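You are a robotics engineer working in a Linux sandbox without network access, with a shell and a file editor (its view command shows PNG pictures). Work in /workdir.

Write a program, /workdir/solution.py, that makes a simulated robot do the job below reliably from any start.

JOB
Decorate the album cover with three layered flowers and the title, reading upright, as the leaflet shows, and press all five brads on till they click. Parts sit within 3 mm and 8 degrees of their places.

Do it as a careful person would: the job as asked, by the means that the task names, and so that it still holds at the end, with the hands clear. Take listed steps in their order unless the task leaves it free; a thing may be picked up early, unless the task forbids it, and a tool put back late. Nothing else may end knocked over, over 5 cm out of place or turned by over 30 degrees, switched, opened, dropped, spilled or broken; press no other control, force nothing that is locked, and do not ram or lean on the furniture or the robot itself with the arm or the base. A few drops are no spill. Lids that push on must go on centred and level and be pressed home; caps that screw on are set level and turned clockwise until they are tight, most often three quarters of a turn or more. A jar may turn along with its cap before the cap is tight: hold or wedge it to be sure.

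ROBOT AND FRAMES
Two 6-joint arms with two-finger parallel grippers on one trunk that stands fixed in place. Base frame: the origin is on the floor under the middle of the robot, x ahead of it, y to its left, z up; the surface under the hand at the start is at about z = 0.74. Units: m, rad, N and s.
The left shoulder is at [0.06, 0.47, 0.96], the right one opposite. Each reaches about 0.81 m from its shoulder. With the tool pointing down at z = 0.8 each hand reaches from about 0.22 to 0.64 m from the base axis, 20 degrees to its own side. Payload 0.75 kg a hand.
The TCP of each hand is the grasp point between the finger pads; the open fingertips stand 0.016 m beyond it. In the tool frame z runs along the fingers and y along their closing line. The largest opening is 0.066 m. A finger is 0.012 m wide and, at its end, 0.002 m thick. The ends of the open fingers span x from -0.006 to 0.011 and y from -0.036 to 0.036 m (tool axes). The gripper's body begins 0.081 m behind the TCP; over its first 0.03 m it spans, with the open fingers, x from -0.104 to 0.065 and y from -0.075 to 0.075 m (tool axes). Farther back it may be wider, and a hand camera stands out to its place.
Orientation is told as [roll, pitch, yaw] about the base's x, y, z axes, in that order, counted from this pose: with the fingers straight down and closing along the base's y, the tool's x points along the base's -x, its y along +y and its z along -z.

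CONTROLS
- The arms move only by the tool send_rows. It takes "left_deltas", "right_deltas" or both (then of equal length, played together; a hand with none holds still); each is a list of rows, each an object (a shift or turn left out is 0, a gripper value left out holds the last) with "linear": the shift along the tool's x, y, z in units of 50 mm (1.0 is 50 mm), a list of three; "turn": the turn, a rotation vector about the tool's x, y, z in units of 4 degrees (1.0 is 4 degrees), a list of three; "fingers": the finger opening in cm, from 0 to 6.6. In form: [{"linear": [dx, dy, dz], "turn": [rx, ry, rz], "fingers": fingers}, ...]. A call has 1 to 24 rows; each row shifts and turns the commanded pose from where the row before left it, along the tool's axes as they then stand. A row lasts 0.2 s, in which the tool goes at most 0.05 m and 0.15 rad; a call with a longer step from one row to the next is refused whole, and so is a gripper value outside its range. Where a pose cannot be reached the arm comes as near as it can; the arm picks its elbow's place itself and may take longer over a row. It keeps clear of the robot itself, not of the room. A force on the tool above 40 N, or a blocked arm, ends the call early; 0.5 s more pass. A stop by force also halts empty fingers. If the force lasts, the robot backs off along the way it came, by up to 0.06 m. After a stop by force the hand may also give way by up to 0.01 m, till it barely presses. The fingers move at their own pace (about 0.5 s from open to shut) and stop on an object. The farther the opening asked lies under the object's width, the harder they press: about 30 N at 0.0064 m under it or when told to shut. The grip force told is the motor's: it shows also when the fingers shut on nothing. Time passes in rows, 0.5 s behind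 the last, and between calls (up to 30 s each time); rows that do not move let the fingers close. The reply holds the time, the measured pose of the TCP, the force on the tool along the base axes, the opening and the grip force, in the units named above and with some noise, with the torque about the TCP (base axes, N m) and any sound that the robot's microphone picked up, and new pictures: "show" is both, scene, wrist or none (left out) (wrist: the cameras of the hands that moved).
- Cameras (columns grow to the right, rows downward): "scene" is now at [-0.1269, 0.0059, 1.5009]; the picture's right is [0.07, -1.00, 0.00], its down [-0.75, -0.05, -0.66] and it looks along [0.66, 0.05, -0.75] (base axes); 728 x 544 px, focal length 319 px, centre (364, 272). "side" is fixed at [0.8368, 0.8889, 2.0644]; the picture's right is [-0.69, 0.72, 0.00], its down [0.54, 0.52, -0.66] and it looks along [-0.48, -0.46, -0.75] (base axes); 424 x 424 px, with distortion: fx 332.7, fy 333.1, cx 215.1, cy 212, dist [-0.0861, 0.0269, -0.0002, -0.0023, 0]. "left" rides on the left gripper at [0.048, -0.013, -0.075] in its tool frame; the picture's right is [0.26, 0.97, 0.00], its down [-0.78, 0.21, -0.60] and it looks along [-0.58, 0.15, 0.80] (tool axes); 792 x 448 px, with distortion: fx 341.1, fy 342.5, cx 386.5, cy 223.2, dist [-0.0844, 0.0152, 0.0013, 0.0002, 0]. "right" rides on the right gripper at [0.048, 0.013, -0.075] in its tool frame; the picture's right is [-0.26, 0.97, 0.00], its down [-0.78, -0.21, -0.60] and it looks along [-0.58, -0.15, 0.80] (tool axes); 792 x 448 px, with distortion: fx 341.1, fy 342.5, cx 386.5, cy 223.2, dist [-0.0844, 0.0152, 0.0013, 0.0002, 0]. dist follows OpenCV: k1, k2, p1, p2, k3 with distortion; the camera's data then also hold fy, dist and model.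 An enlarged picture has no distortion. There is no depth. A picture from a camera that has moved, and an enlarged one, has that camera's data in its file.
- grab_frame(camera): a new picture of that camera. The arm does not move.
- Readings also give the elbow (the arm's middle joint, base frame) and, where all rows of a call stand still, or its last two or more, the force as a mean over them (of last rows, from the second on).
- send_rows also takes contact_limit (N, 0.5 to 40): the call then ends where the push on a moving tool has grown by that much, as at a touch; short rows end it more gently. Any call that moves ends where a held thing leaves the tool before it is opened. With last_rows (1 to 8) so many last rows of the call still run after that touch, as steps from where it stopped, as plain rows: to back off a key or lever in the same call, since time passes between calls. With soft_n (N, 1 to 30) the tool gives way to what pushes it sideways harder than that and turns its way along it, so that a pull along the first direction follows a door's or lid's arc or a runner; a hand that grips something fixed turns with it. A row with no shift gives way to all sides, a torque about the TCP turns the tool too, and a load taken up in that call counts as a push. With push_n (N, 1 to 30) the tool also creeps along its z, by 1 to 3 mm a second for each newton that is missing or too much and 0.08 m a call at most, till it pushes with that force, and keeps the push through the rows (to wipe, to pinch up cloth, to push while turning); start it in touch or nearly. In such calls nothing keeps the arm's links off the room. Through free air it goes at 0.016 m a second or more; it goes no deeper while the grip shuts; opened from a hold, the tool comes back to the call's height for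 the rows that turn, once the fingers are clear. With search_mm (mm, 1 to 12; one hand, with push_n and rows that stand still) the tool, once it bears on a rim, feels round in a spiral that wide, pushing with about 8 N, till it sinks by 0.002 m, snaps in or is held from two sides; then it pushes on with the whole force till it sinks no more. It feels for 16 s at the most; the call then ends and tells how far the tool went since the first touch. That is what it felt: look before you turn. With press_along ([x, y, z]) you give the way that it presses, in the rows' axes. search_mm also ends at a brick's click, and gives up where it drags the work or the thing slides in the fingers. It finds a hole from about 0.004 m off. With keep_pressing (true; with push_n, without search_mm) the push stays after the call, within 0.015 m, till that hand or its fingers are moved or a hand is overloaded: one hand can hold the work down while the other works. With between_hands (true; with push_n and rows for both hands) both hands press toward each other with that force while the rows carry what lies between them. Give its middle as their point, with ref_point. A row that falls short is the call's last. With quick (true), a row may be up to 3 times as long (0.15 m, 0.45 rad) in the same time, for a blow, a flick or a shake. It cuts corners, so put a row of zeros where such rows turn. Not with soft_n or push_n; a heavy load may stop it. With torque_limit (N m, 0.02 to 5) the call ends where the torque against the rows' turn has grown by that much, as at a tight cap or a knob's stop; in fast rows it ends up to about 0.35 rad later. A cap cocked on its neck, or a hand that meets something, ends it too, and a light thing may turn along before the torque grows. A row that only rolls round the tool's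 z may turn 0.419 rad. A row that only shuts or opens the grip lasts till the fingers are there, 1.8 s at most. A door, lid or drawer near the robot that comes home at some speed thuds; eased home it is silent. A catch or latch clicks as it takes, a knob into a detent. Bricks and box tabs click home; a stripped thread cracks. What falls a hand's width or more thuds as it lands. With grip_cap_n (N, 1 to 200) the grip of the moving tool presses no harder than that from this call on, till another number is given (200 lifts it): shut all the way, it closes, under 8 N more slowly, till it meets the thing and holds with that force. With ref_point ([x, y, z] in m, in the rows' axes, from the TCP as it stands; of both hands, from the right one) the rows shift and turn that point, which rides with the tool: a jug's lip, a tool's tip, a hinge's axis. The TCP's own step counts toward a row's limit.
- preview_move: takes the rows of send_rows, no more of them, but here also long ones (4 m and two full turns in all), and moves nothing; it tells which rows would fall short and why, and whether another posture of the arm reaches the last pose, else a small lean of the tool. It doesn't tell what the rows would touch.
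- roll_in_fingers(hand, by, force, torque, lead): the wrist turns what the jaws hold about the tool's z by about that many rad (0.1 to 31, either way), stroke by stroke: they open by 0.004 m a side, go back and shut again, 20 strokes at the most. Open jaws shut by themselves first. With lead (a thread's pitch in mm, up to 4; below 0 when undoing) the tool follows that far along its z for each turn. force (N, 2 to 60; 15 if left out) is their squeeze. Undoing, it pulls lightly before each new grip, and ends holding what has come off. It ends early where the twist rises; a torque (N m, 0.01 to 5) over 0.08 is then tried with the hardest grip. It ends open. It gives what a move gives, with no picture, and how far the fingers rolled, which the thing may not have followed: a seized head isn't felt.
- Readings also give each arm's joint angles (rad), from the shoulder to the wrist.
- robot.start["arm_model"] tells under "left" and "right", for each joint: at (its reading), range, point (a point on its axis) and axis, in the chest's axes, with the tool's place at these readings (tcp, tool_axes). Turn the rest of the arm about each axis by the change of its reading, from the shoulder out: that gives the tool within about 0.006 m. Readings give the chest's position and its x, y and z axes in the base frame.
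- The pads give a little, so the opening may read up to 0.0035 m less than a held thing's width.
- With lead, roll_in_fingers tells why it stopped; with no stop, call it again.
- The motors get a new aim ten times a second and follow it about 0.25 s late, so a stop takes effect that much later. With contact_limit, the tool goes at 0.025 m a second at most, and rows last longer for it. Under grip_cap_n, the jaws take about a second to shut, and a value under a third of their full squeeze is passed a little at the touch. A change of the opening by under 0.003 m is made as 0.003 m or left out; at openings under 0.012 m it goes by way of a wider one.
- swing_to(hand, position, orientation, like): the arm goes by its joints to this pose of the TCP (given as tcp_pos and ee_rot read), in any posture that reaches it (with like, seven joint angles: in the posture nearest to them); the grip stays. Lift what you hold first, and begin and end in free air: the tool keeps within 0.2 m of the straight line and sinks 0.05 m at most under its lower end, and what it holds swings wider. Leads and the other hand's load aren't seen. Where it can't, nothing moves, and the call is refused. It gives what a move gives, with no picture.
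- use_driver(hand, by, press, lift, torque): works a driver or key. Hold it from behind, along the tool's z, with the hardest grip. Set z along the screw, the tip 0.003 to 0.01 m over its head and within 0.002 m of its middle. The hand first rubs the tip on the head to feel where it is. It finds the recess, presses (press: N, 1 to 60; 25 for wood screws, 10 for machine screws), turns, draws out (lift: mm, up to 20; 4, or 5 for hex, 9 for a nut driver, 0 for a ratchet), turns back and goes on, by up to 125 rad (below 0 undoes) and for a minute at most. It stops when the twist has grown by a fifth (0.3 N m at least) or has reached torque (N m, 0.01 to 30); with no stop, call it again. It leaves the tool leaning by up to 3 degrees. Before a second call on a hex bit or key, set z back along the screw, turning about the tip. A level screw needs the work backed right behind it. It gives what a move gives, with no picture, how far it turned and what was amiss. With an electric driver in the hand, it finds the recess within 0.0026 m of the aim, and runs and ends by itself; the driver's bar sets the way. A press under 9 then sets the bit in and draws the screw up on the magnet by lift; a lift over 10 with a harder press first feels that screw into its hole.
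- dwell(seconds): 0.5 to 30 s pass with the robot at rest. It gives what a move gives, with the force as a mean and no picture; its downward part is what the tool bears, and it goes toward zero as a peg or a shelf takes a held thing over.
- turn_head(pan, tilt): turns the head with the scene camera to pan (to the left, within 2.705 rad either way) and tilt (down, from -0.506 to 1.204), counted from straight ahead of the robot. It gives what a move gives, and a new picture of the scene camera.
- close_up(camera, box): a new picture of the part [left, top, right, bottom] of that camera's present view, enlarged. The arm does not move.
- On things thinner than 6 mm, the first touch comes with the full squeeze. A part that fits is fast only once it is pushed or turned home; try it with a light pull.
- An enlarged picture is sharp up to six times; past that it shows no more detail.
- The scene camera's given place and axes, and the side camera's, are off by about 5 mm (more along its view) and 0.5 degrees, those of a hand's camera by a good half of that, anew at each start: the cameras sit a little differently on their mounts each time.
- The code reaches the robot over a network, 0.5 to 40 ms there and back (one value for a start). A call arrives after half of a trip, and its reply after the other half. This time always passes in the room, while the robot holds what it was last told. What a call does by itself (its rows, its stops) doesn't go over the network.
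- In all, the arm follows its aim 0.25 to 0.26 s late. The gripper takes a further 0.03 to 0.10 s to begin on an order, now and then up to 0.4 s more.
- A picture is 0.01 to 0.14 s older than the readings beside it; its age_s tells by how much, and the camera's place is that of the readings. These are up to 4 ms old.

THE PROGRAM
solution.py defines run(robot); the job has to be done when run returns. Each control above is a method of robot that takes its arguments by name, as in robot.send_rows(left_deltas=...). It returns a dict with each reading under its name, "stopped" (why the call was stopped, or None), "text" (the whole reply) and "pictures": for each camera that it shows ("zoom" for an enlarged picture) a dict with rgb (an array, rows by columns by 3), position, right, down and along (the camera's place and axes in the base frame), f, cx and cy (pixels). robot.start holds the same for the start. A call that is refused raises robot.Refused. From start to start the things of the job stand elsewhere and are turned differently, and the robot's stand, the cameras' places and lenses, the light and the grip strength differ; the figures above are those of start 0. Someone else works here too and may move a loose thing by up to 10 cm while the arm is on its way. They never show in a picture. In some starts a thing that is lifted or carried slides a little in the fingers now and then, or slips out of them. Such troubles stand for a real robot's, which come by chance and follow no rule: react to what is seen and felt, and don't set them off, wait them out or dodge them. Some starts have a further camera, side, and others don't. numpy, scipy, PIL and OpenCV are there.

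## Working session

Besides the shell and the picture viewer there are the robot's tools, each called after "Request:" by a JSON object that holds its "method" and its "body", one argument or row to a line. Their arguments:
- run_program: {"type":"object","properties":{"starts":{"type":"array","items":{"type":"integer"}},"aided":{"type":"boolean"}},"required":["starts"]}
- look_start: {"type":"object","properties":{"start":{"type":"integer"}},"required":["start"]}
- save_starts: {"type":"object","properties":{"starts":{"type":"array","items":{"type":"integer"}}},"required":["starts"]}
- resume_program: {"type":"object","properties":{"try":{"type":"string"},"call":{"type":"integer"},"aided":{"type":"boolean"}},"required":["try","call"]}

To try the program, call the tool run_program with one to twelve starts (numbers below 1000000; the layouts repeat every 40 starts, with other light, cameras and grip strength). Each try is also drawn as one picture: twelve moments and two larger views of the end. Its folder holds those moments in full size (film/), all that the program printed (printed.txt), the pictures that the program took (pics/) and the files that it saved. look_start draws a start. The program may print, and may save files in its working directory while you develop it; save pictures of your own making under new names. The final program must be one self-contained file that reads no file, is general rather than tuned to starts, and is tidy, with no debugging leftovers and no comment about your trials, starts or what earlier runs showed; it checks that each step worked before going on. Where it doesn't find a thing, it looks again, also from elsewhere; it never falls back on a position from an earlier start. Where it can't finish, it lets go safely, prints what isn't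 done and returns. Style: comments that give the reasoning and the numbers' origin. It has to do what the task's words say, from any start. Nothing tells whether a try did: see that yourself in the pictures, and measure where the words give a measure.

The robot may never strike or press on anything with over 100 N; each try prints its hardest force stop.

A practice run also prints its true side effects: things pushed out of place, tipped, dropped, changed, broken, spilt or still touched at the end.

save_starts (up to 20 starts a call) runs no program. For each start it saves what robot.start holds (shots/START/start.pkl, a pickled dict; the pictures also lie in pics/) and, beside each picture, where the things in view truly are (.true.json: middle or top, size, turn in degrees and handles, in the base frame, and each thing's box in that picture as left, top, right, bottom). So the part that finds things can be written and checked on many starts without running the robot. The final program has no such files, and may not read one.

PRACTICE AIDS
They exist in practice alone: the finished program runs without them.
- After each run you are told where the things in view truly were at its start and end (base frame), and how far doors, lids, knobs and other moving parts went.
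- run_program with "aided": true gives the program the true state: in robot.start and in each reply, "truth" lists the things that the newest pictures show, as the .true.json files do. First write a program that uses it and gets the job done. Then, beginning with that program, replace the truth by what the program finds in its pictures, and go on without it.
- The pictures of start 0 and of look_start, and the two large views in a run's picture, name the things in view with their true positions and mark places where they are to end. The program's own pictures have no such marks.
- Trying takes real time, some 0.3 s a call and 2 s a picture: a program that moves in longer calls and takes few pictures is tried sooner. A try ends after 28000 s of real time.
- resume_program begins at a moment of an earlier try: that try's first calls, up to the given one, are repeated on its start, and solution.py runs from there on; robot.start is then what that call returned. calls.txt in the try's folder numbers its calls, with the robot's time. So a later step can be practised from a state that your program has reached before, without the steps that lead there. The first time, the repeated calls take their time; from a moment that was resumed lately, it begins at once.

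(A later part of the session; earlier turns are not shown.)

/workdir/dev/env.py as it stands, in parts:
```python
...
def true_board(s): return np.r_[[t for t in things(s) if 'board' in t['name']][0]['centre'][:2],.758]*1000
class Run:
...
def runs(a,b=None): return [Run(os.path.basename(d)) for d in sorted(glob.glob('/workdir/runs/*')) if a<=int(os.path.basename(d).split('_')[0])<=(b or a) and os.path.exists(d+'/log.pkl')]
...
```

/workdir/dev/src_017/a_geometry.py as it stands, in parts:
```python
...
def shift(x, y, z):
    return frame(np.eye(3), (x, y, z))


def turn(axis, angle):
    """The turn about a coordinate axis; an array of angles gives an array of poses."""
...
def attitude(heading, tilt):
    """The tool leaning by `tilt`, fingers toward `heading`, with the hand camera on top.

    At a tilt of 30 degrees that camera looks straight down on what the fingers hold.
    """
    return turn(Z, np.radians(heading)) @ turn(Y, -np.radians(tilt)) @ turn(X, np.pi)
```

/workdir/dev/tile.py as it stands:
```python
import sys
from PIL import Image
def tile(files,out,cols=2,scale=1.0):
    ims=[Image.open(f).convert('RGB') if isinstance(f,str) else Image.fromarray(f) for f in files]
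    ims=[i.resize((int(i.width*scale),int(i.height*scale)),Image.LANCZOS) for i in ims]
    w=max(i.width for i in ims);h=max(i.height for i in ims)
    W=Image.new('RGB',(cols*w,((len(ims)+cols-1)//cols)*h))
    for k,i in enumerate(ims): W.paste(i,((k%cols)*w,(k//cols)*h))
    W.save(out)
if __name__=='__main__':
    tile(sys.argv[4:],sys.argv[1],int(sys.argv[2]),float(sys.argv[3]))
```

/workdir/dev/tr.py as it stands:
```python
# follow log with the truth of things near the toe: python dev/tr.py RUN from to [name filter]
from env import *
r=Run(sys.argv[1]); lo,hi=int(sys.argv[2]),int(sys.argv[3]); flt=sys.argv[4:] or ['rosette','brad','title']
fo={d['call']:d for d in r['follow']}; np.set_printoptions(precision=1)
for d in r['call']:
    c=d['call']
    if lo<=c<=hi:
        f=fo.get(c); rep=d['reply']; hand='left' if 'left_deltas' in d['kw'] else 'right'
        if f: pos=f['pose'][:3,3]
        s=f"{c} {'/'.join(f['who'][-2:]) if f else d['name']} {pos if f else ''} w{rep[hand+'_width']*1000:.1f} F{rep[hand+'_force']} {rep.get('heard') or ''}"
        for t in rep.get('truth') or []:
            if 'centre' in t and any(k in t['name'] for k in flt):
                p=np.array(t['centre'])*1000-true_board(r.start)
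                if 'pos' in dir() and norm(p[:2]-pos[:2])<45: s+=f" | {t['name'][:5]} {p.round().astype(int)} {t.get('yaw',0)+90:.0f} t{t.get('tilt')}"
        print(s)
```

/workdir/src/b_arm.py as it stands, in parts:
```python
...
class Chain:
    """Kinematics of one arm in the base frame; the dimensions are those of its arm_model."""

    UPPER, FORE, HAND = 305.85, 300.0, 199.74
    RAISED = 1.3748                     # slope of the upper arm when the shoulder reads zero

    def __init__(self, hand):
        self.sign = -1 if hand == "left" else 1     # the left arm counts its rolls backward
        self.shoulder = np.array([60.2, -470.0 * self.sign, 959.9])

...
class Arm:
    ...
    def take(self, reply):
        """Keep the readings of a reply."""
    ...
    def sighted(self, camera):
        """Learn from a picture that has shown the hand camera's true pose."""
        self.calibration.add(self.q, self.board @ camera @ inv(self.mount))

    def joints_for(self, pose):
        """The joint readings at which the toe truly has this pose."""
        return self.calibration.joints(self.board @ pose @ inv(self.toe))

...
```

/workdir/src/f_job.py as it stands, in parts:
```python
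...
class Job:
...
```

```bash
cd /workdir; python dev/tr.py 020_start101 612 632 brad 2>/dev/null | cut -c1-120; cat > dev/sl.py <<'E'
# slides: python dev/sl.py a b
from env import *
np.set_printoptions(precision=1)
for r in runs(*map(int,sys.argv[1:3])):
    calls={d['call']:d for d in r['call']}; fo={d['call']:d for d in r['follow']}
    def tr(c,p):
        e=min([e for e in calls[c]['reply'].get('truth') or [] if 'centre' in e],key=lambda e:norm(np.array(e['centre'])*1000-true_board(r.start)-p),default=None)
        return f"{np.array(e['centre'])*1000-true_board(r.start)} t{e.get('tilt')}" if e else ''
    for d in r['follow']:
        if d['who'][-2:]==['slide','line']:
            p=fo[d['call']-1]['pose'][:3,3]
            print(r.start,d['call'],'q2 %.2f'%d['q'][2],p,tr(d['call']-1,p),'->',d['pose'][:3,3],tr(d['call']+1,p),calls[d['call']]['reply'][d['hand']+'_force'])
E
python dev/sl.py 20 20
```

```text
612 touch/line [178.9 -72.   -1.5] w0.0 F[-2.3, -1.1, 0.0]  | coppe [180 -72 -13] 151 t0
613 touch/settle [179.9 -71.2  -6.5] w0.0 F[7.6, 3.8, -0.7]  | coppe [180 -72 -13] 151 t0
614 touch/settle [179.9 -70.7  -6.4] w0.0 F[1.1, 0.4, -1.0]  | coppe [180 -72 -13] 151 t0
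615 touch/settle [180.7 -69.3  -5.6] w0.0 F[7.1, 5.2, -2.1]  | coppe [180 -72 -13] 151 t0
616 touch/sink [181.3 -69.4  -6.4] w0.0 F[-7.0, -4.3, 4.7]  | coppe [180 -72 -13] 151 t0
617 slide/line [188.8 -89.4 -14.6] w0.0 F[-9.9, -4.1, 4.7]  | coppe [182 -74 -13] 148 t0
618 lift/sink [191.1 -87.5  -3.4] w0.0 F[6.3, 3.1, -3.1]  | coppe [182 -74 -13] 148 t0
619 lift/line [193.5 -86.1  55.3] w0.0 F[-1.6, -1.1, -2.7]  | coppe [182 -74 -13] 148 t0
620 send_rows  w65.8 F[7.6, 3.8, -1.7]  | coppe [182 -74 -13] 148 t0
621 approach/travel [183.  -73.1  53.6] w30.0 F[5.5, 4.3, -0.8]  | coppe [182 -74 -13] 148 t0
622 send_rows  w30.0 F[6.9, 4.0, 0.0]  | coppe [182 -74 -13] 148 t0
623 touch/line [182.6 -70.2   1.8] w0.0 F[-8.8, -6.3, 2.3]  | coppe [182 -74 -13] 148 t0
624 touch/settle [183.1 -70.2   2.2] w0.0 F[-6.5, -3.4, 1.7]  | coppe [182 -74 -13] 148 t0
625 touch/settle [182.8 -71.1  -1.6] w0.0 F[7.1, 4.5, 0.1]  | coppe [182 -74 -13] 148 t0
626 touch/settle [183.  -71.1  -1.9] w0.0 F[6.6, 4.0, -0.7]  | coppe [182 -74 -13] 148 t0
627 touch/settle [183.2 -71.1  -2. ] w0.0 F[5.0, 2.7, 0.0]  | coppe [182 -74 -13] 148 t0
628 touch/settle [181.9 -72.   -5.9] w0.0 F[6.6, 4.5, -0.4]  | coppe [182 -74 -13] 148 t0
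629 touch/sink [182.2 -72.2  -6.4] w0.0 F[-9.1, -5.9, 4.7]  | coppe [182 -74 -13] 148 t0
630 slide/line [190.3 -93.2 -15.8] w0.0 F[-8.9, -4.3, 3.6]  | coppe [189 -83 -11] 126 t90
631 lift/sink [192.7 -92.1  -4.1] w0.0 F[-2.0, -1.7, -2.1]  | coppe [189 -83 -11] 126 t90
632 lift/line [194.  -90.3  52.9] w0.0 F[-1.4, -1.1, -3.3]  | coppe [189 -83 -11] 126 t90
101 617 q2 0.67 [181.3 -69.4  -6.4] [180. -72. -13.] t0 -> [188.8 -89.4 -14.6] [182. -74. -13.] t0 [-9.9, -4.1, 4.7]
101 630 q2 0.67 [182.2 -72.2  -6.4] [182. -74. -13.] t0 -> [190.3 -93.2 -15.8] [189. -83. -11.] t90 [-8.9, -4.3, 3.6]
101 641 q2 0.75 [189.2 -81.4  -2.7] [189. -83. -11.] t90 -> [ 196.7 -104.4  -15.9] [189. -82. -11.] t90 [-10.3, -5.1, 2.7]
101 651 q2 0.88 [189.8 -80.6  -2.5] [189. -82. -11.] t90 -> [ 185.8 -101.6  -10.8] [189. -81. -11.] t90 [13.5, 8.9, -3.4]
101 662 q2 0.75 [188.3 -78.   -3.2] [189. -81. -11.] t90 -> [196.7 -99.3 -16.2] [189. -83. -13.] t180 [-10.8, -5.4, 2.5]
101 674 q2 0.90 [189.7 -82.2  -7.8] [189. -83. -13.] t179 -> [ 188.3 -108.    -9.8] [186. -95. -13.] t180 [7.6, 4.5, -2.6]
101 689 q2 0.75 [186.4 -93.3  -6.2] [186. -95. -13.] t178 -> [ 193.1 -114.   -16.5] [184. -95. -13.] t180 [-10.2, -3.2, 3.4]
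101 699 q2 0.77 [183.9 -92.9  -5.8] [184. -95. -13.] t179 -> [ 191.3 -113.8  -16.4] [173. -84. -11.] t90 [-11.1, -3.9, 3.9]
101 709 q2 0.93 [172.6 -82.5  -2.8] [173. -84. -11.] t91 -> [180.1 -98.5  -7.5] [177. -93. -13.] t180 [-9.1, -2.7, 4.8]
101 724 q2 0.71 [177.2 -91.9  -7.5] [177. -93. -13.] t179 -> [ 184.  -108.4  -12.5] [177. -93. -13.] t180 [-10.2, -3.2, 5.0]
101 735 q2 0.79 [176.8 -91.8  -6.4] [177. -93. -13.] t180 -> [ 184.6 -108.5  -11.6] [176. -92. -13.] t180 [-2.2, 2.5, 7.3]
101 747 q2 0.76 [176.1 -91.2  -5.9] [176. -92. -13.] t180 -> [ 185.9 -113.7  -13.8] [ 179. -103.  -11.] t90 [-6.1, -3.1, 1.5]
101 760 q2 0.78 [ 179.2 -102.1   -3. ] [ 179. -102.  -11.] t90 -> [ 194.6 -117.3  -13.3] [179. -91. -13.] t180 [-9.8, -5.7, 2.2]
108 583 q2 0.77 [ 173.1 -228.9   -6.5] [ 173. -230.  -13.] t0 -> [ 192.9 -237.    -6.8] [ 190. -238.  -13.] t0 [-9.3, -3.1, 6.7]
50 534 q2 0.98 [178.2 -52.2  -7.6] [179. -55. -13.] t0 -> [188.8 -72.8  -7.6] [188. -68. -13.] t0 [4.0, 4.3, 0.7]
73 514 q2 0.77 [ 173.3 -127.7   -7.2] [ 173. -129.  -13.] t0 -> [ 192.8 -135.6   -7.2] [ 190. -135.  -13.] t0 [-9.3, -4.2, 5.6]
75 492 q2 0.91 [182.4 -99.5  -6. ] [ 181. -101.  -13.] t0 -> [ 190.3 -120.7  -15.8] [ 182. -103.  -13.] t0 [-7.6, -1.9, 4.7]
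75 503 q2 0.92 [ 182.2 -101.1   -6.3] [ 182. -103.  -13.] t0 -> [ 191.3 -122.3  -16.4] [ 188. -113.  -11.] t90 [-6.1, -1.1, 2.9]
75 512 q2 0.98 [ 189.  -110.7   -3.5] [ 188. -113.  -11.] t90 -> [ 197.1 -135.1  -16.2] [ 189. -116.  -13.] t180 [-6.0, -2.5, 3.3]
75 521 q2 0.91 [ 190.1 -113.1   -8.2] [ 189. -114.  -12.] t171 -> [ 202.1 -136.5   -6.3] [ 190. -119.  -13.] t180 [-2.5, -1.8, 1.4]
78 509 q2 0.71 [182.5 -67.8  -6.9] [183. -71. -13.] t0 -> [189.5 -89.7 -15.2] [183. -71. -13.] t0 [11.3, 7.3, -2.2]
78 521 q2 0.75 [182.9 -68.2  -5.8] [183. -71. -13.] t0 -> [192.3 -83.3  -6. ] [192. -85. -13.] t0 [-11.6, -2.5, 7.0]
78 534 q2 0.92 [193.6 -81.5  -6.2] [192. -84. -13.] t0 -> [ 189.4 -101.7   -6.5] [ 189. -102.  -13.] t0 [7.8, 7.5, 0.9]
78 543 q2 1.00 [190.8 -98.8  -5.8] [ 189. -102.  -13.] t0 -> [ 186.6 -119.4   -6. ] [ 186. -120.  -13.] t0 [7.6, 6.1, 1.1]
78 552 q2 0.91 [ 185.4 -117.4   -5.6] [ 186. -120.  -13.] t0 -> [ 194.6 -131.1   -5.8] [ 195. -132.  -13.] t0 [-8.1, -1.1, 7.5]
```

```bash
cd /workdir; cat >> dev/env.py <<'E'
def replay(r,upto=10**9):
    st=pickle.load(open(f'/workdir/shots/{r.start%40}/start.pkl','rb')); st=dict(st,**r['start'][0]['reply']); J=Job(type('F',(),{'start':st})); J.board=r['survey'][0]['B']; A={a.hand:a for a in J.arms}
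    for a in J.arms: a.board=J.board
    for d in r.log:
        if d['call']>upto: break
        if d['tag']=='call' and 'left_tcp_pos' in d['reply']:
            for a in J.arms: a.take(d['reply'])
        if d['tag']=='look': A[d['hand']].sighted(d['cam'])
        if d['tag']=='toe': A[d['hand']].toe=d['toe']
    return J
E
python - <<'E'
import sys; sys.path.insert(0,'dev')
from env import *
print([ (j['range']) for j in pickle.load(open('shots/22/start.pkl','rb'))['arm_model']['right']['joints']] if 'joints' in pickle.load(open('shots/22/start.pkl','rb'))['arm_model']['right'] else pickle.load(open('shots/22/start.pkl','rb'))['arm_model']['right'].keys())
for n in ('016_start22','020_start102'):
    r=Run(n); J=replay(r); a=J.arms[1]; print(n,a.toe[:3,3],'max q1 seen',max(d['q'][1] for d in r['follow']))
    for tilt in (44,46,48,50):
        for back in (2.7,6):
            print(tilt,back,*[f"h{h}:"+'/'.join('%.3f'%a.joints_for(shift(95,-55,z)@turn(Z,np.radians(h))@shift(-back,0,-1.3)@attitude(0,tilt))[1] for z in (24.2,20.5))+'(%.2f)'%a.joints_for(shift(95,-55,22)@attitude(h,tilt))[5] for h in (18,24,30,42,48,54)])
E
```

```text
dict_keys(['at', 'range', 'point', 'axis', 'slides', 'tcp', 'tool_axes'])
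016_start22 [ 2.1   1.27 16.12] max q1 seen 1.2054669422445952
44 2.7 h18:1.412/1.418(-2.54) h24:1.309/1.317(-2.69) h30:1.266/1.274(-2.86) h42:1.262/1.270(3.00) h48:1.297/1.305(2.82) h54:1.412/1.418(2.67)
44 6 h18:1.353/1.364(-2.54) h24:1.267/1.275(-2.69) h30:1.233/1.241(-2.86) h42:1.230/1.237(3.00) h48:1.259/1.266(2.82) h54:1.327/1.336(2.67)
46 2.7 h18:1.327/1.337(-2.50) h24:1.258/1.266(-2.62) h30:1.227/1.235(-2.83) h42:1.224/1.231(2.97) h48:1.250/1.258(2.76) h54:1.309/1.318(2.61)
46 6 h18:1.285/1.293(-2.50) h24:1.229/1.237(-2.62) h30:1.202/1.209(-2.83) h42:1.199/1.206(2.97) h48:1.222/1.230(2.76) h54:1.271/1.279(2.61)
48 2.7 h18:1.278/1.287(-2.40) h24:1.227/1.235(-2.55) h30:1.200/1.208(-2.78) h42:1.197/1.205(2.93) h48:1.220/1.228(2.69) h54:1.266/1.274(2.52)
48 6 h18:1.249/1.257(-2.40) h24:1.203/1.211(-2.55) h30:1.178/1.186(-2.78) h42:1.176/1.183(2.93) h48:1.197/1.205(2.69) h54:1.238/1.247(2.52)
50 2.7 h18:1.249/1.257(-2.31) h24:1.204/1.212(-2.48) h30:1.180/1.188(-2.73) h42:1.177/1.185(2.88) h48:1.198/1.206(2.62) h54:1.239/1.247(2.43)
50 6 h18:1.225/1.233(-2.31) h24:1.184/1.192(-2.48) h30:1.161/1.169(-2.73) h42:1.158/1.166(2.88) h48:1.178/1.186(2.62) h54:1.216/1.224(2.43)
020_start102 [-0.33  3.21 10.02] max q1 seen 1.230718935742647
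44 2.7 h18:1.412/1.418(-2.53) h24:1.300/1.308(-2.68) h30:1.261/1.269(-2.85) h42:1.259/1.267(3.00) h48:1.295/1.303(2.81) h54:1.412/1.418(2.67)
44 6 h18:1.335/1.345(-2.53) h24:1.261/1.269(-2.68) h30:1.229/1.237(-2.85) h42:1.228/1.235(3.00) h48:1.257/1.265(2.81) h54:1.325/1.334(2.67)
46 2.7 h18:1.316/1.325(-2.48) h24:1.252/1.261(-2.61) h30:1.223/1.231(-2.82) h42:1.222/1.230(2.97) h48:1.249/1.257(2.75) h54:1.308/1.316(2.61)
46 6 h18:1.276/1.285(-2.48) h24:1.224/1.232(-2.61) h30:1.198/1.206(-2.82) h42:1.197/1.204(2.97) h48:1.221/1.229(2.75) h54:1.270/1.279(2.61)
48 2.7 h18:1.271/1.279(-2.38) h24:1.222/1.230(-2.54) h30:1.197/1.205(-2.78) h42:1.196/1.203(2.93) h48:1.219/1.227(2.69) h54:1.265/1.274(2.52)
48 6 h18:1.243/1.251(-2.38) h24:1.199/1.207(-2.54) h30:1.176/1.183(-2.78) h42:1.174/1.182(2.93) h48:1.196/1.204(2.69) h54:1.238/1.246(2.52)
50 2.7 h18:1.243/1.251(-2.29) h24:1.200/1.209(-2.46) h30:1.178/1.186(-2.72) h42:1.176/1.184(2.88) h48:1.198/1.206(2.61) h54:1.238/1.247(2.43)
50 6 h18:1.220/1.228(-2.29) h24:1.180/1.188(-2.46) h30:1.158/1.166(-2.72) h42:1.157/1.165(2.88) h48:1.177/1.185(2.61) h54:1.215/1.223(2.43)
```

```bash
cd /workdir; ls; ls dev src; wc -l src/*; cat dev/build.py
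```

```text
dev
pics
runs
shots
solution.py
src
start0
view
dev:
an1.py
an10.py
an11.py
an12.py
an13.py
an2.py
an3.py
an4.py
an5.py
an6.py
an7.py
an8.py
an9.py
bh.py
build.py
ed.py
env.py
heads.pkl
lib0.py
map0.pkl
ortho.py
plot.py
pr.py
rec.py
show.py
sk.py
sl.py
src_017
summ.py
summ2.py
t1.py
t10.py
t11.py
t12.py
t2.py
t3.py
t4.py
t5.py
t6.py
t7.py
t8.py
t9.py
tile.py
tl.py
tlf
tr.py
vis0.py
x1.py
x2.py
x3.py
yw.py

src:
a_geometry.py
b_arm.py
c_view.py
d_parts.py
e_plan.py
f_job.py
  106 src/a_geometry.py
  293 src/b_arm.py
  192 src/c_view.py
  420 src/d_parts.py
  219 src/e_plan.py
  499 src/f_job.py
 1729 total
import glob,sys,re
src=''.join(open(f).read() for f in sorted(glob.glob('/workdir/src/*.py')))
if __name__=='__main__':
    if len(sys.argv)==1: src=''.join(l for l in src.splitlines(True) if not re.match(r'\s*NOTE\(',l) and not l.rstrip().endswith('# dev'))
    out=src+''.join('\n\n'+open('/workdir/dev/'+f).read() for f in sys.argv[1:]); compile(out,'s','exec')
    open('/workdir/solution.py','w').write(out)
```

```bash
cd /workdir; cat src/a_geometry.py src/b_arm.py
```

```text
"""Decorate the album cover: three layered flowers, the title plate and five brads.

The arms are soft and their readings are off by millimetres and degrees, while a hole has to
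meet a post within little more than a millimetre. So nothing is done by dead reckoning:

* The head camera maps the board: its printed grid, the ferns on the cover, posts and parts.
* Each hand picture is matched to that map, which tells where the hand truly is. The readings
  are corrected from these sightings and then bridge the last few centimetres.
* Each part is measured where it lies, again in the fingers, and once more in its place.

Lengths are in mm and angles in rad, headings and tilts in degrees. Poses are 4 x 4 matrices,
mostly in the board's frame: origin in the middle of its top, x away from the robot, z up.
"""
import itertools
from collections import namedtuple

import cv2
import numpy as np
from numpy.linalg import inv, norm
from scipy.ndimage import gaussian_filter1d
from scipy.optimize import linear_sum_assignment
from scipy.spatial.transform import Rotation


class Trouble(Exception):
    """A step did not work out; the caller looks again and tries anew."""


# ---------------------------------------------------------------------------------------------
# Geometry
# ---------------------------------------------------------------------------------------------

X, Y, Z = range(3)


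def frame(rotation, position):
    pose = np.eye(4)
    pose[:3, :3], pose[:3, 3] = rotation, position
    return pose


def shift(x, y, z):
    return frame(np.eye(3), (x, y, z))


def turn(axis, angle):
    """The turn about a coordinate axis; an array of angles gives an array of poses."""
    pose = np.tile(np.eye(4), np.shape(angle) + (1, 1))
    a, b = (axis + 1) % 3, (axis + 2) % 3
    pose[..., a, a] = pose[..., b, b] = np.cos(angle)
    pose[..., b, a], pose[..., a, b] = np.sin(angle), -np.sin(angle)
    return pose


def apply(pose, points):
    return np.asarray(points, float) @ pose[:3, :3].T + pose[:3, 3]


def twist(pose):
    """Shift and rotation vector of a pose."""
    return np.r_[pose[:3, 3], Rotation.from_matrix(pose[:3, :3]).as_rotvec()]


def from_twist(values):
    return frame(Rotation.from_rotvec(values[3:]).as_matrix(), values[:3])


def nudged(pose, values):
    """The pose shifted, and turned about its own origin, along the outer axes."""
    return frame(from_twist(values)[:3, :3] @ pose[:3, :3], pose[:3, 3] + values[:3])


def between(start, end, count):
    """So many even steps along the straight way, the last one being `end`."""
    step = twist(inv(start) @ end) / count
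    return [start @ from_twist(step * k) for k in range(1, count + 1)]


def at_height(pose, z):
    return shift(0, 0, z - pose[Z, 3]) @ pose


def apart(one, other):
    """The level distance between two poses."""
    return norm(one[:2, 3] - other[:2, 3])


def yaw_of(pose):
    return np.arctan2(-pose[X, Y], pose[Y, Y])


def wrapped(angle, period=2 * np.pi):
    return (angle + period / 2) % period - period / 2


def ring(radius, z, count=48):
    angle = np.arange(count) * 2 * np.pi / count
    return np.c_[radius * np.cos(angle), radius * np.sin(angle), np.full(count, float(z))]


def attitude(heading, tilt):
    """The tool leaning by `tilt`, fingers toward `heading`, with the hand camera on top.

    At a tilt of 30 degrees that camera looks straight down on what the fingers hold.
    """
    return turn(Z, np.radians(heading)) @ turn(Y, -np.radians(tilt)) @ turn(X, np.pi)


# ---------------------------------------------------------------------------------------------
# Arms
# ---------------------------------------------------------------------------------------------

class Chain:
    """Kinematics of one arm in the base frame; the dimensions are those of its arm_model."""

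    UPPER, FORE, HAND = 305.85, 300.0, 199.74
    RAISED = 1.3748                     # slope of the upper arm when the shoulder reads zero

    def __init__(self, hand):
        self.sign = -1 if hand == "left" else 1     # the left arm counts its rolls backward
        self.shoulder = np.array([60.2, -470.0 * self.sign, 959.9])

    def links(self, q):
        """The TCP's pose, and a point and the direction of each joint's axis."""
        joints = ((Z, q[0], 0), (Y, q[1] - self.RAISED, self.UPPER),
                  (Y, q[2] + self.RAISED - np.pi / 2, self.FORE),
                  (X, q[3], 0), (Y, q[4], 0), (X, q[5], self.HAND))
        pose, points, axes = shift(*self.shoulder), [], []
        for axis, angle, length in joints:
            sign = 1 if axis == Y else self.sign
            points.append(pose[:3, 3])
            axes.append(sign * pose[:3, axis])
            pose = pose @ turn(axis, sign * angle) @ shift(length, 0, 0)
        return pose @ turn(Y, np.pi / 2), np.array(points), np.array(axes)

    def pose(self, q):
        return self.links(q)[0]

    def jacobian(self, q):
        """Shift and turn of the TCP, along the tool's axes, per rad of each joint."""
        pose, points, axes = self.links(q)
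        return np.c_[np.cross(axes, pose[:3, 3] - points) @ pose[:3, :3], axes @ pose[:3, :3]].T

    def joints(self, pose):
        """Joint angles for one or many TCP poses, elbow up; out of reach the arm is straight."""
        wrist = pose[..., :3, 3] - self.HAND * pose[..., :3, Z] - self.shoulder
        waist = np.arctan2(wrist[..., Y], wrist[..., X])
        excess = (wrist ** 2).sum(-1) - self.UPPER ** 2 - self.FORE ** 2
        bend = np.arccos(np.clip(excess / (2 * self.UPPER * self.FORE), -1, 1))
        slope = (np.arctan2(wrist[..., Z], norm(wrist[..., :2], axis=-1))
                 + np.arctan2(self.FORE * np.sin(bend), self.UPPER + self.FORE * np.cos(bend)))
        rest = turn(Y, slope - bend) @ turn(Z, -waist) @ pose @ turn(Y, -np.pi / 2)
        return np.stack([self.sign * waist, self.RAISED - slope, bend + np.pi / 2 - self.RAISED,
                         self.sign * np.arctan2(rest[..., Y, X], -rest[..., Z, X]),
                         np.arccos(np.clip(rest[..., X, X], -1, 1)),
                         self.sign * np.arctan2(rest[..., X, Y], rest[..., X, Z])], -1)


class Calibration:
    """Where the tool truly is at given joint readings, learnt from the hand's pictures.

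    A Gaussian process: each joint has an offset that drifts with the posture, and the board and
    the camera's mount are a little off. It is exact at the latest sighting.
    """

    JOINTS = np.array([0.015, 0.01, 0.01, 0.045, 0.04, 0.045])  # the tool is off by 2 to 6 degrees
    BOARD = np.diag([8.0, 8.0, 3.0]) ** 2               # the head camera's error at the board
    MOUNT = np.diag([3.0] * 3 + [0.008] * 3) ** 2
    NOISE = np.diag([0.5] * 3 + [0.004] * 3) ** 2

    def __init__(self, chain):
        self.chain = chain
        self.sightings = []
        self.postures = self.pulls = np.zeros((0, 6))
        self.base = self.flange = np.eye(4)

    def kinship(self, q):
        """How much a joint's offset in these postures has in common with that in each sighted one."""
        return 1 + 0.1 * np.exp(-((q[..., None, :5] - self.postures[:, :5]) ** 2).sum(-1))

    def add(self, q, tool):
        """At these readings the TCP was seen in this pose."""
        reading = self.chain.pose(q)
        self.sightings = self.sightings[-49:] + [
            (q, self.chain.jacobian(q) * self.JOINTS, np.eye(6, 3) @ reading[:3, :3].T, twist(inv(reading) @ tool))]
        self.postures, jacobians, axes, errors = (np.vstack(column) for column in zip(*self.sightings))
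        count = len(self.sightings)
        table = (np.kron(self.kinship(self.postures), np.ones((6, 6))) * (jacobians @ jacobians.T)
                 + axes @ self.BOARD @ axes.T + np.tile(self.MOUNT, (count, count))
                 + np.kron(np.eye(count), self.NOISE))
        weights = np.linalg.solve(table, errors.ravel())
        self.pulls = (jacobians * weights[:, None]).reshape(count, 6, 6).sum(1) * self.JOINTS
        self.base = shift(*self.BOARD @ axes.T @ weights)
        self.flange = self.flange @ inv(self.pose(q)) @ tool

    def pose(self, q):
        return self.base @ self.chain.pose(q + self.kinship(q) @ self.pulls) @ self.flange

    def joints(self, tool):
        true = self.chain.joints(inv(self.base) @ tool @ inv(self.flange))
        q = true
        for _ in range(3):
            q = true - self.kinship(q) @ self.pulls
        q[..., 5] = wrapped(q[..., 5])
        return q


class Arm:
    """One arm, steered by its "toe": the point midway between the fingertips' lower corners."""

    WIDEST = 66.0
    PARKED = np.array([0.1, -0.35, 2.3, 0, 1.0, -2.6])      # beside the head camera's view of the board
    # The joints' ranges; the elbow's ends just short of straight, where it would flip over.
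    LOWEST = np.array([-3.05, -1.81, 0.25, -3.05, -1.83, -3.05])
    HIGHEST = np.array([3.05, 1.22, 3.1, 3.05, 2.19, 3.05])
    # Weight and friction hold each joint this far (mrad) short of its aim after it has moved down
    # its scale, and after it has moved up, with the elbow nearly straight, half bent and folded.
    ELBOWS = (0.55, 1.3, 2.4)
    LAGS = np.array([[[-3, -57, -32, -3, 3, -4], [3, -6, -8, 2, 10, 4]],
                     [[-3, -52, -15, -3, -4, -4], [3, -5, 2, 2, 3, 4]],
                     [[-3, -33, -11, -3, -6, -4], [3, -1, 6, 2, 1, 4]]])
    STIFFNESS = np.array([130, 230, 230, 80, 140, 10]) * 1000.0         # N mm per rad

    def __init__(self, robot, hand):
        self.robot, self.hand = robot, hand
        self.chain = Chain(hand)
        self.calibration = Calibration(self.chain)
        self.board = np.eye(4)                      # the board's pose, once it has been found
        self.toe = shift(-2, 0, 16)                 # from the TCP; measured in the first pictures
        self.grey = None                            # the board's colour in this hand's camera
        self.load = None                            # the held part's pose, in the toe's frame
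        self.clicks = 0                             # how many have been heard during its moves
        self.take(robot.start)
        self.aim = self.reading
        camera = inv(self.reading) @ told_pose(robot.start["pictures"][hand])
        self.mount = frame(camera[:3, :3], (48, 13 * self.chain.sign, -75))

    def take(self, reply):
        """Keep the readings of a reply."""
        self.reply = reply
        angles = Rotation.from_euler("xyz", reply[self.hand + "_ee_rot"])
        self.reading = frame(angles.as_matrix() @ np.diag([-1, 1, -1]),
                             1000 * np.array(reply[self.hand + "_tcp_pos"]))
        self.q = self.chain.joints(self.reading)
        self.width = 1000 * reply[self.hand + "_width"]
        self.clicks += any(sound in str(reply.get("heard")) for sound in ("click", "snap"))

    def call(self, control, **arguments):
        try:
            self.take(control(**arguments))
            failure = self.reply["stopped"]
        except self.robot.Refused as refusal:
            failure = refusal
        if failure:
            self.aim = self.reading
            raise Trouble(f"the {self.hand} arm did not get through ({failure})")

    @property
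    def tool(self):
        return inv(self.board) @ self.calibration.pose(self.q)

    @property
    def pose(self):
        return self.tool @ self.toe

    @property
    def carried(self):
        return self.pose @ self.load

    def sighted(self, camera):
        """Learn from a picture that has shown the hand camera's true pose."""
        self.calibration.add(self.q, self.board @ camera @ inv(self.mount))

    def joints_for(self, pose):
        """The joint readings at which the toe truly has this pose."""
        return self.calibration.joints(self.board @ pose @ inv(self.toe))

    def send(self, aims, fingers=None, **options):
        """Lead the commanded TCP through these poses (base frame), within the limits of a row."""
        rows = []
        for aim in aims:
            way = twist(inv(self.aim) @ aim)
            for pose in between(self.aim, aim, 1 + int(max(norm(way[:3]) / 49, norm(way[3:]) / 0.148))):
                step = twist(inv(self.aim) @ pose).round(9)
                rows.append({"linear": (step[:3] / 50).tolist(),
                             "turn": (np.degrees(step[3:]) / 4).tolist()})
                self.aim = pose
        if fingers is not None:
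            rows[0]["fingers"] = float(np.clip(fingers, 0, self.WIDEST)) / 10
        for first in range(0, len(rows), 24):
            self.call(self.robot.send_rows, **{self.hand + "_deltas": rows[first:first + 24]}, **options)

    def follow(self, path, trim=0, **options):
        """Go through these joint angles, aiming ahead of each joint by as much as it lags."""
        aims, way = [], np.zeros(6)
        for before, q in zip([self.q] + path, path):
            way = np.clip(way + (q - before) / 0.001, -1, 1)
            down, up = np.apply_along_axis(lambda lags: np.interp(q[2], self.ELBOWS, lags), 0, self.LAGS)
            lead = (up + down + way * (up - down)) / 2000 + trim
            aims.append(self.chain.pose(np.clip(q + lead, self.LOWEST, self.HIGHEST)))
        self.send(aims, **options)

    def outward(self, spot):
        """The level way from the shoulder to a spot."""
        return spot - apply(inv(self.board), self.chain.shoulder)[:2]

    def facing(self, spot):
        """The heading at which the hand gets to this spot most easily."""
        outward = self.outward(spot)
        return np.degrees(np.arctan2(outward[Y], outward[X])) + 25 * self.chain.sign

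    def reaches(self, pose):
        q = self.joints_for(pose)
        return (self.LOWEST < q).all() and (q < self.HIGHEST).all()

    def line(self, goal, step=20.0, **options):
        """Move the toe along a straight line."""
        way = twist(inv(self.pose) @ goal)
        count = 1 + int(max(norm(way[:3]) / step, norm(way[3:]) / 0.1))
        path = self.joints_for(np.array(between(self.pose, goal, count)))
        self.follow(list(self.q + wrapped(path - self.q)), **options)

    def travel(self, goal, **options):
        """Go a long way by the joints, which keeps them in range, and never dip on the way."""
        start, end = self.q, self.joints_for(goal)
        heights = self.pose[Z, 3], goal[Z, 3]
        # With the camera on top the last joint is near one end of its range; to get to the other
        # end the hand spins once round, which swings the fingers and their load lower.
        arch = 45 if abs(end[5] - start[5]) > 2 else 0
        count = 2 + int(max(norm(goal[:3, 3] - self.pose[:3, 3]) / 42, abs(end - start).max() / 0.14))
        path = []
        for share in np.arange(1, count) / count:
            q = start + share * (end - start)
            height = (inv(self.board) @ self.calibration.pose(q) @ self.toe)[Z, 3]
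            wanted = np.interp(share, (0, 1), heights) + arch * min(1, 5 * share, 5 - 5 * share)
            path.append(self.chain.joints(shift(0, 0, max(0, wanted - height)) @ self.chain.pose(q)))
        self.follow(path + [end], **options)

    def settle(self, goal, across, height, angle=0.03, point=(0, 0, 0), above=0.0, patience=7):
        """Correct until `point` (toe frame) is this close to where the goal puts it.

        With `above`, it stops so much higher, on the arc along which `sink` leads to the goal.
        Every move lands a little off, and the big joints move in jerks. So each correction
        uses the lightest joints that can make it, at the price of a slight lean.
        If it takes more than `patience` of them, the hand is touching something or nearly
        stretched, and less and less has to do.
        """
        tolerance = np.array([across, across, height, angle, angle, angle])
        weights = np.array([3, 3, 1.5, 1, 1, 1])
        shear, trim = np.eye(6), np.zeros(6)
        if above:
            arc = self.slopes(point)[:, 1]
            shear[:2, Z] = -arc[:2] / arc[Z]
        for tries in range(20):
            now, wanted = self.pose @ shift(*point), goal @ shift(*point)
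            miss = shear @ np.r_[wanted[:3, 3] - now[:3, 3], twist(wanted @ inv(now))[3:]]
            miss = (miss + (0, 0, above, 0, 0, 0)) / tolerance
            if max(norm(miss[:2]), abs(miss[Z]), norm(miss[3:])) < max(1, tries / patience):
                return
            slopes = shear @ self.slopes(point) / tolerance[:, None]
            for joints in ([3, 4, 5], [0, 3, 4, 5], [0, 2, 3, 4, 5], list(range(6))):
                step = np.zeros(6)
                step[joints] = np.linalg.pinv(slopes[:, joints] * weights[:, None]) @ (miss * weights)
                if norm(miss - slopes @ step) < 0.8:
                    break
            aimed = self.q + step
            self.follow([aimed], trim)
            trim = np.clip(trim + 0.3 * (aimed - self.q), -0.012, 0.012)
        raise Trouble(f"the {self.hand} hand does not come to rest where it should")

    def sink(self, depth, **options):
        """Lower the hand by the shoulder alone: the other joints stay put and add no errors."""
        step = np.eye(6)[1] * -depth / self.slopes((0, 0, 0))[Z, 1]
        self.follow([self.q + share * step for share in (0.25, 0.5, 0.75, 1)], **options)

    def lead(self, force):
        """How far each joint has to aim ahead for a push straight down; a lower aim alone would
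        make the soft arm shove forward as well."""
        return -force * self.slopes((0, 0, 0))[Z] / self.STIFFNESS

    def press(self, force):
        self.follow([self.q + share * self.lead(force) for share in np.linspace(0.2, 1, 8)])

    def slopes(self, point):
        """Shift and turn of `point` (toe frame), along the board's axes, per rad of each joint."""
        shifts, turns = self.tool[:3, :3] @ self.chain.jacobian(self.q).reshape(2, 3, 6)
        lever = apply(self.pose, point) - self.tool[:3, 3]
        return np.r_[shifts + np.cross(turns.T, lever).T, turns]

    def park(self):
        """Let the robot find its own way to the side, from well above the work."""
        if abs(self.q - self.PARKED).max() < 0.2:
            return
        if self.pose[Z, 3] < 90:
            self.line(at_height(self.pose, 100))
        self.aim = self.chain.pose(self.PARKED)
        angles = Rotation.from_matrix(self.aim[:3, :3] @ np.diag([-1, 1, -1])).as_euler("xyz")
        self.call(self.robot.swing_to, hand=self.hand, position=(self.aim[:3, 3] / 1000).tolist(),
                  orientation=angles.tolist(), like=np.insert(self.PARKED, 2, 0).tolist())
```

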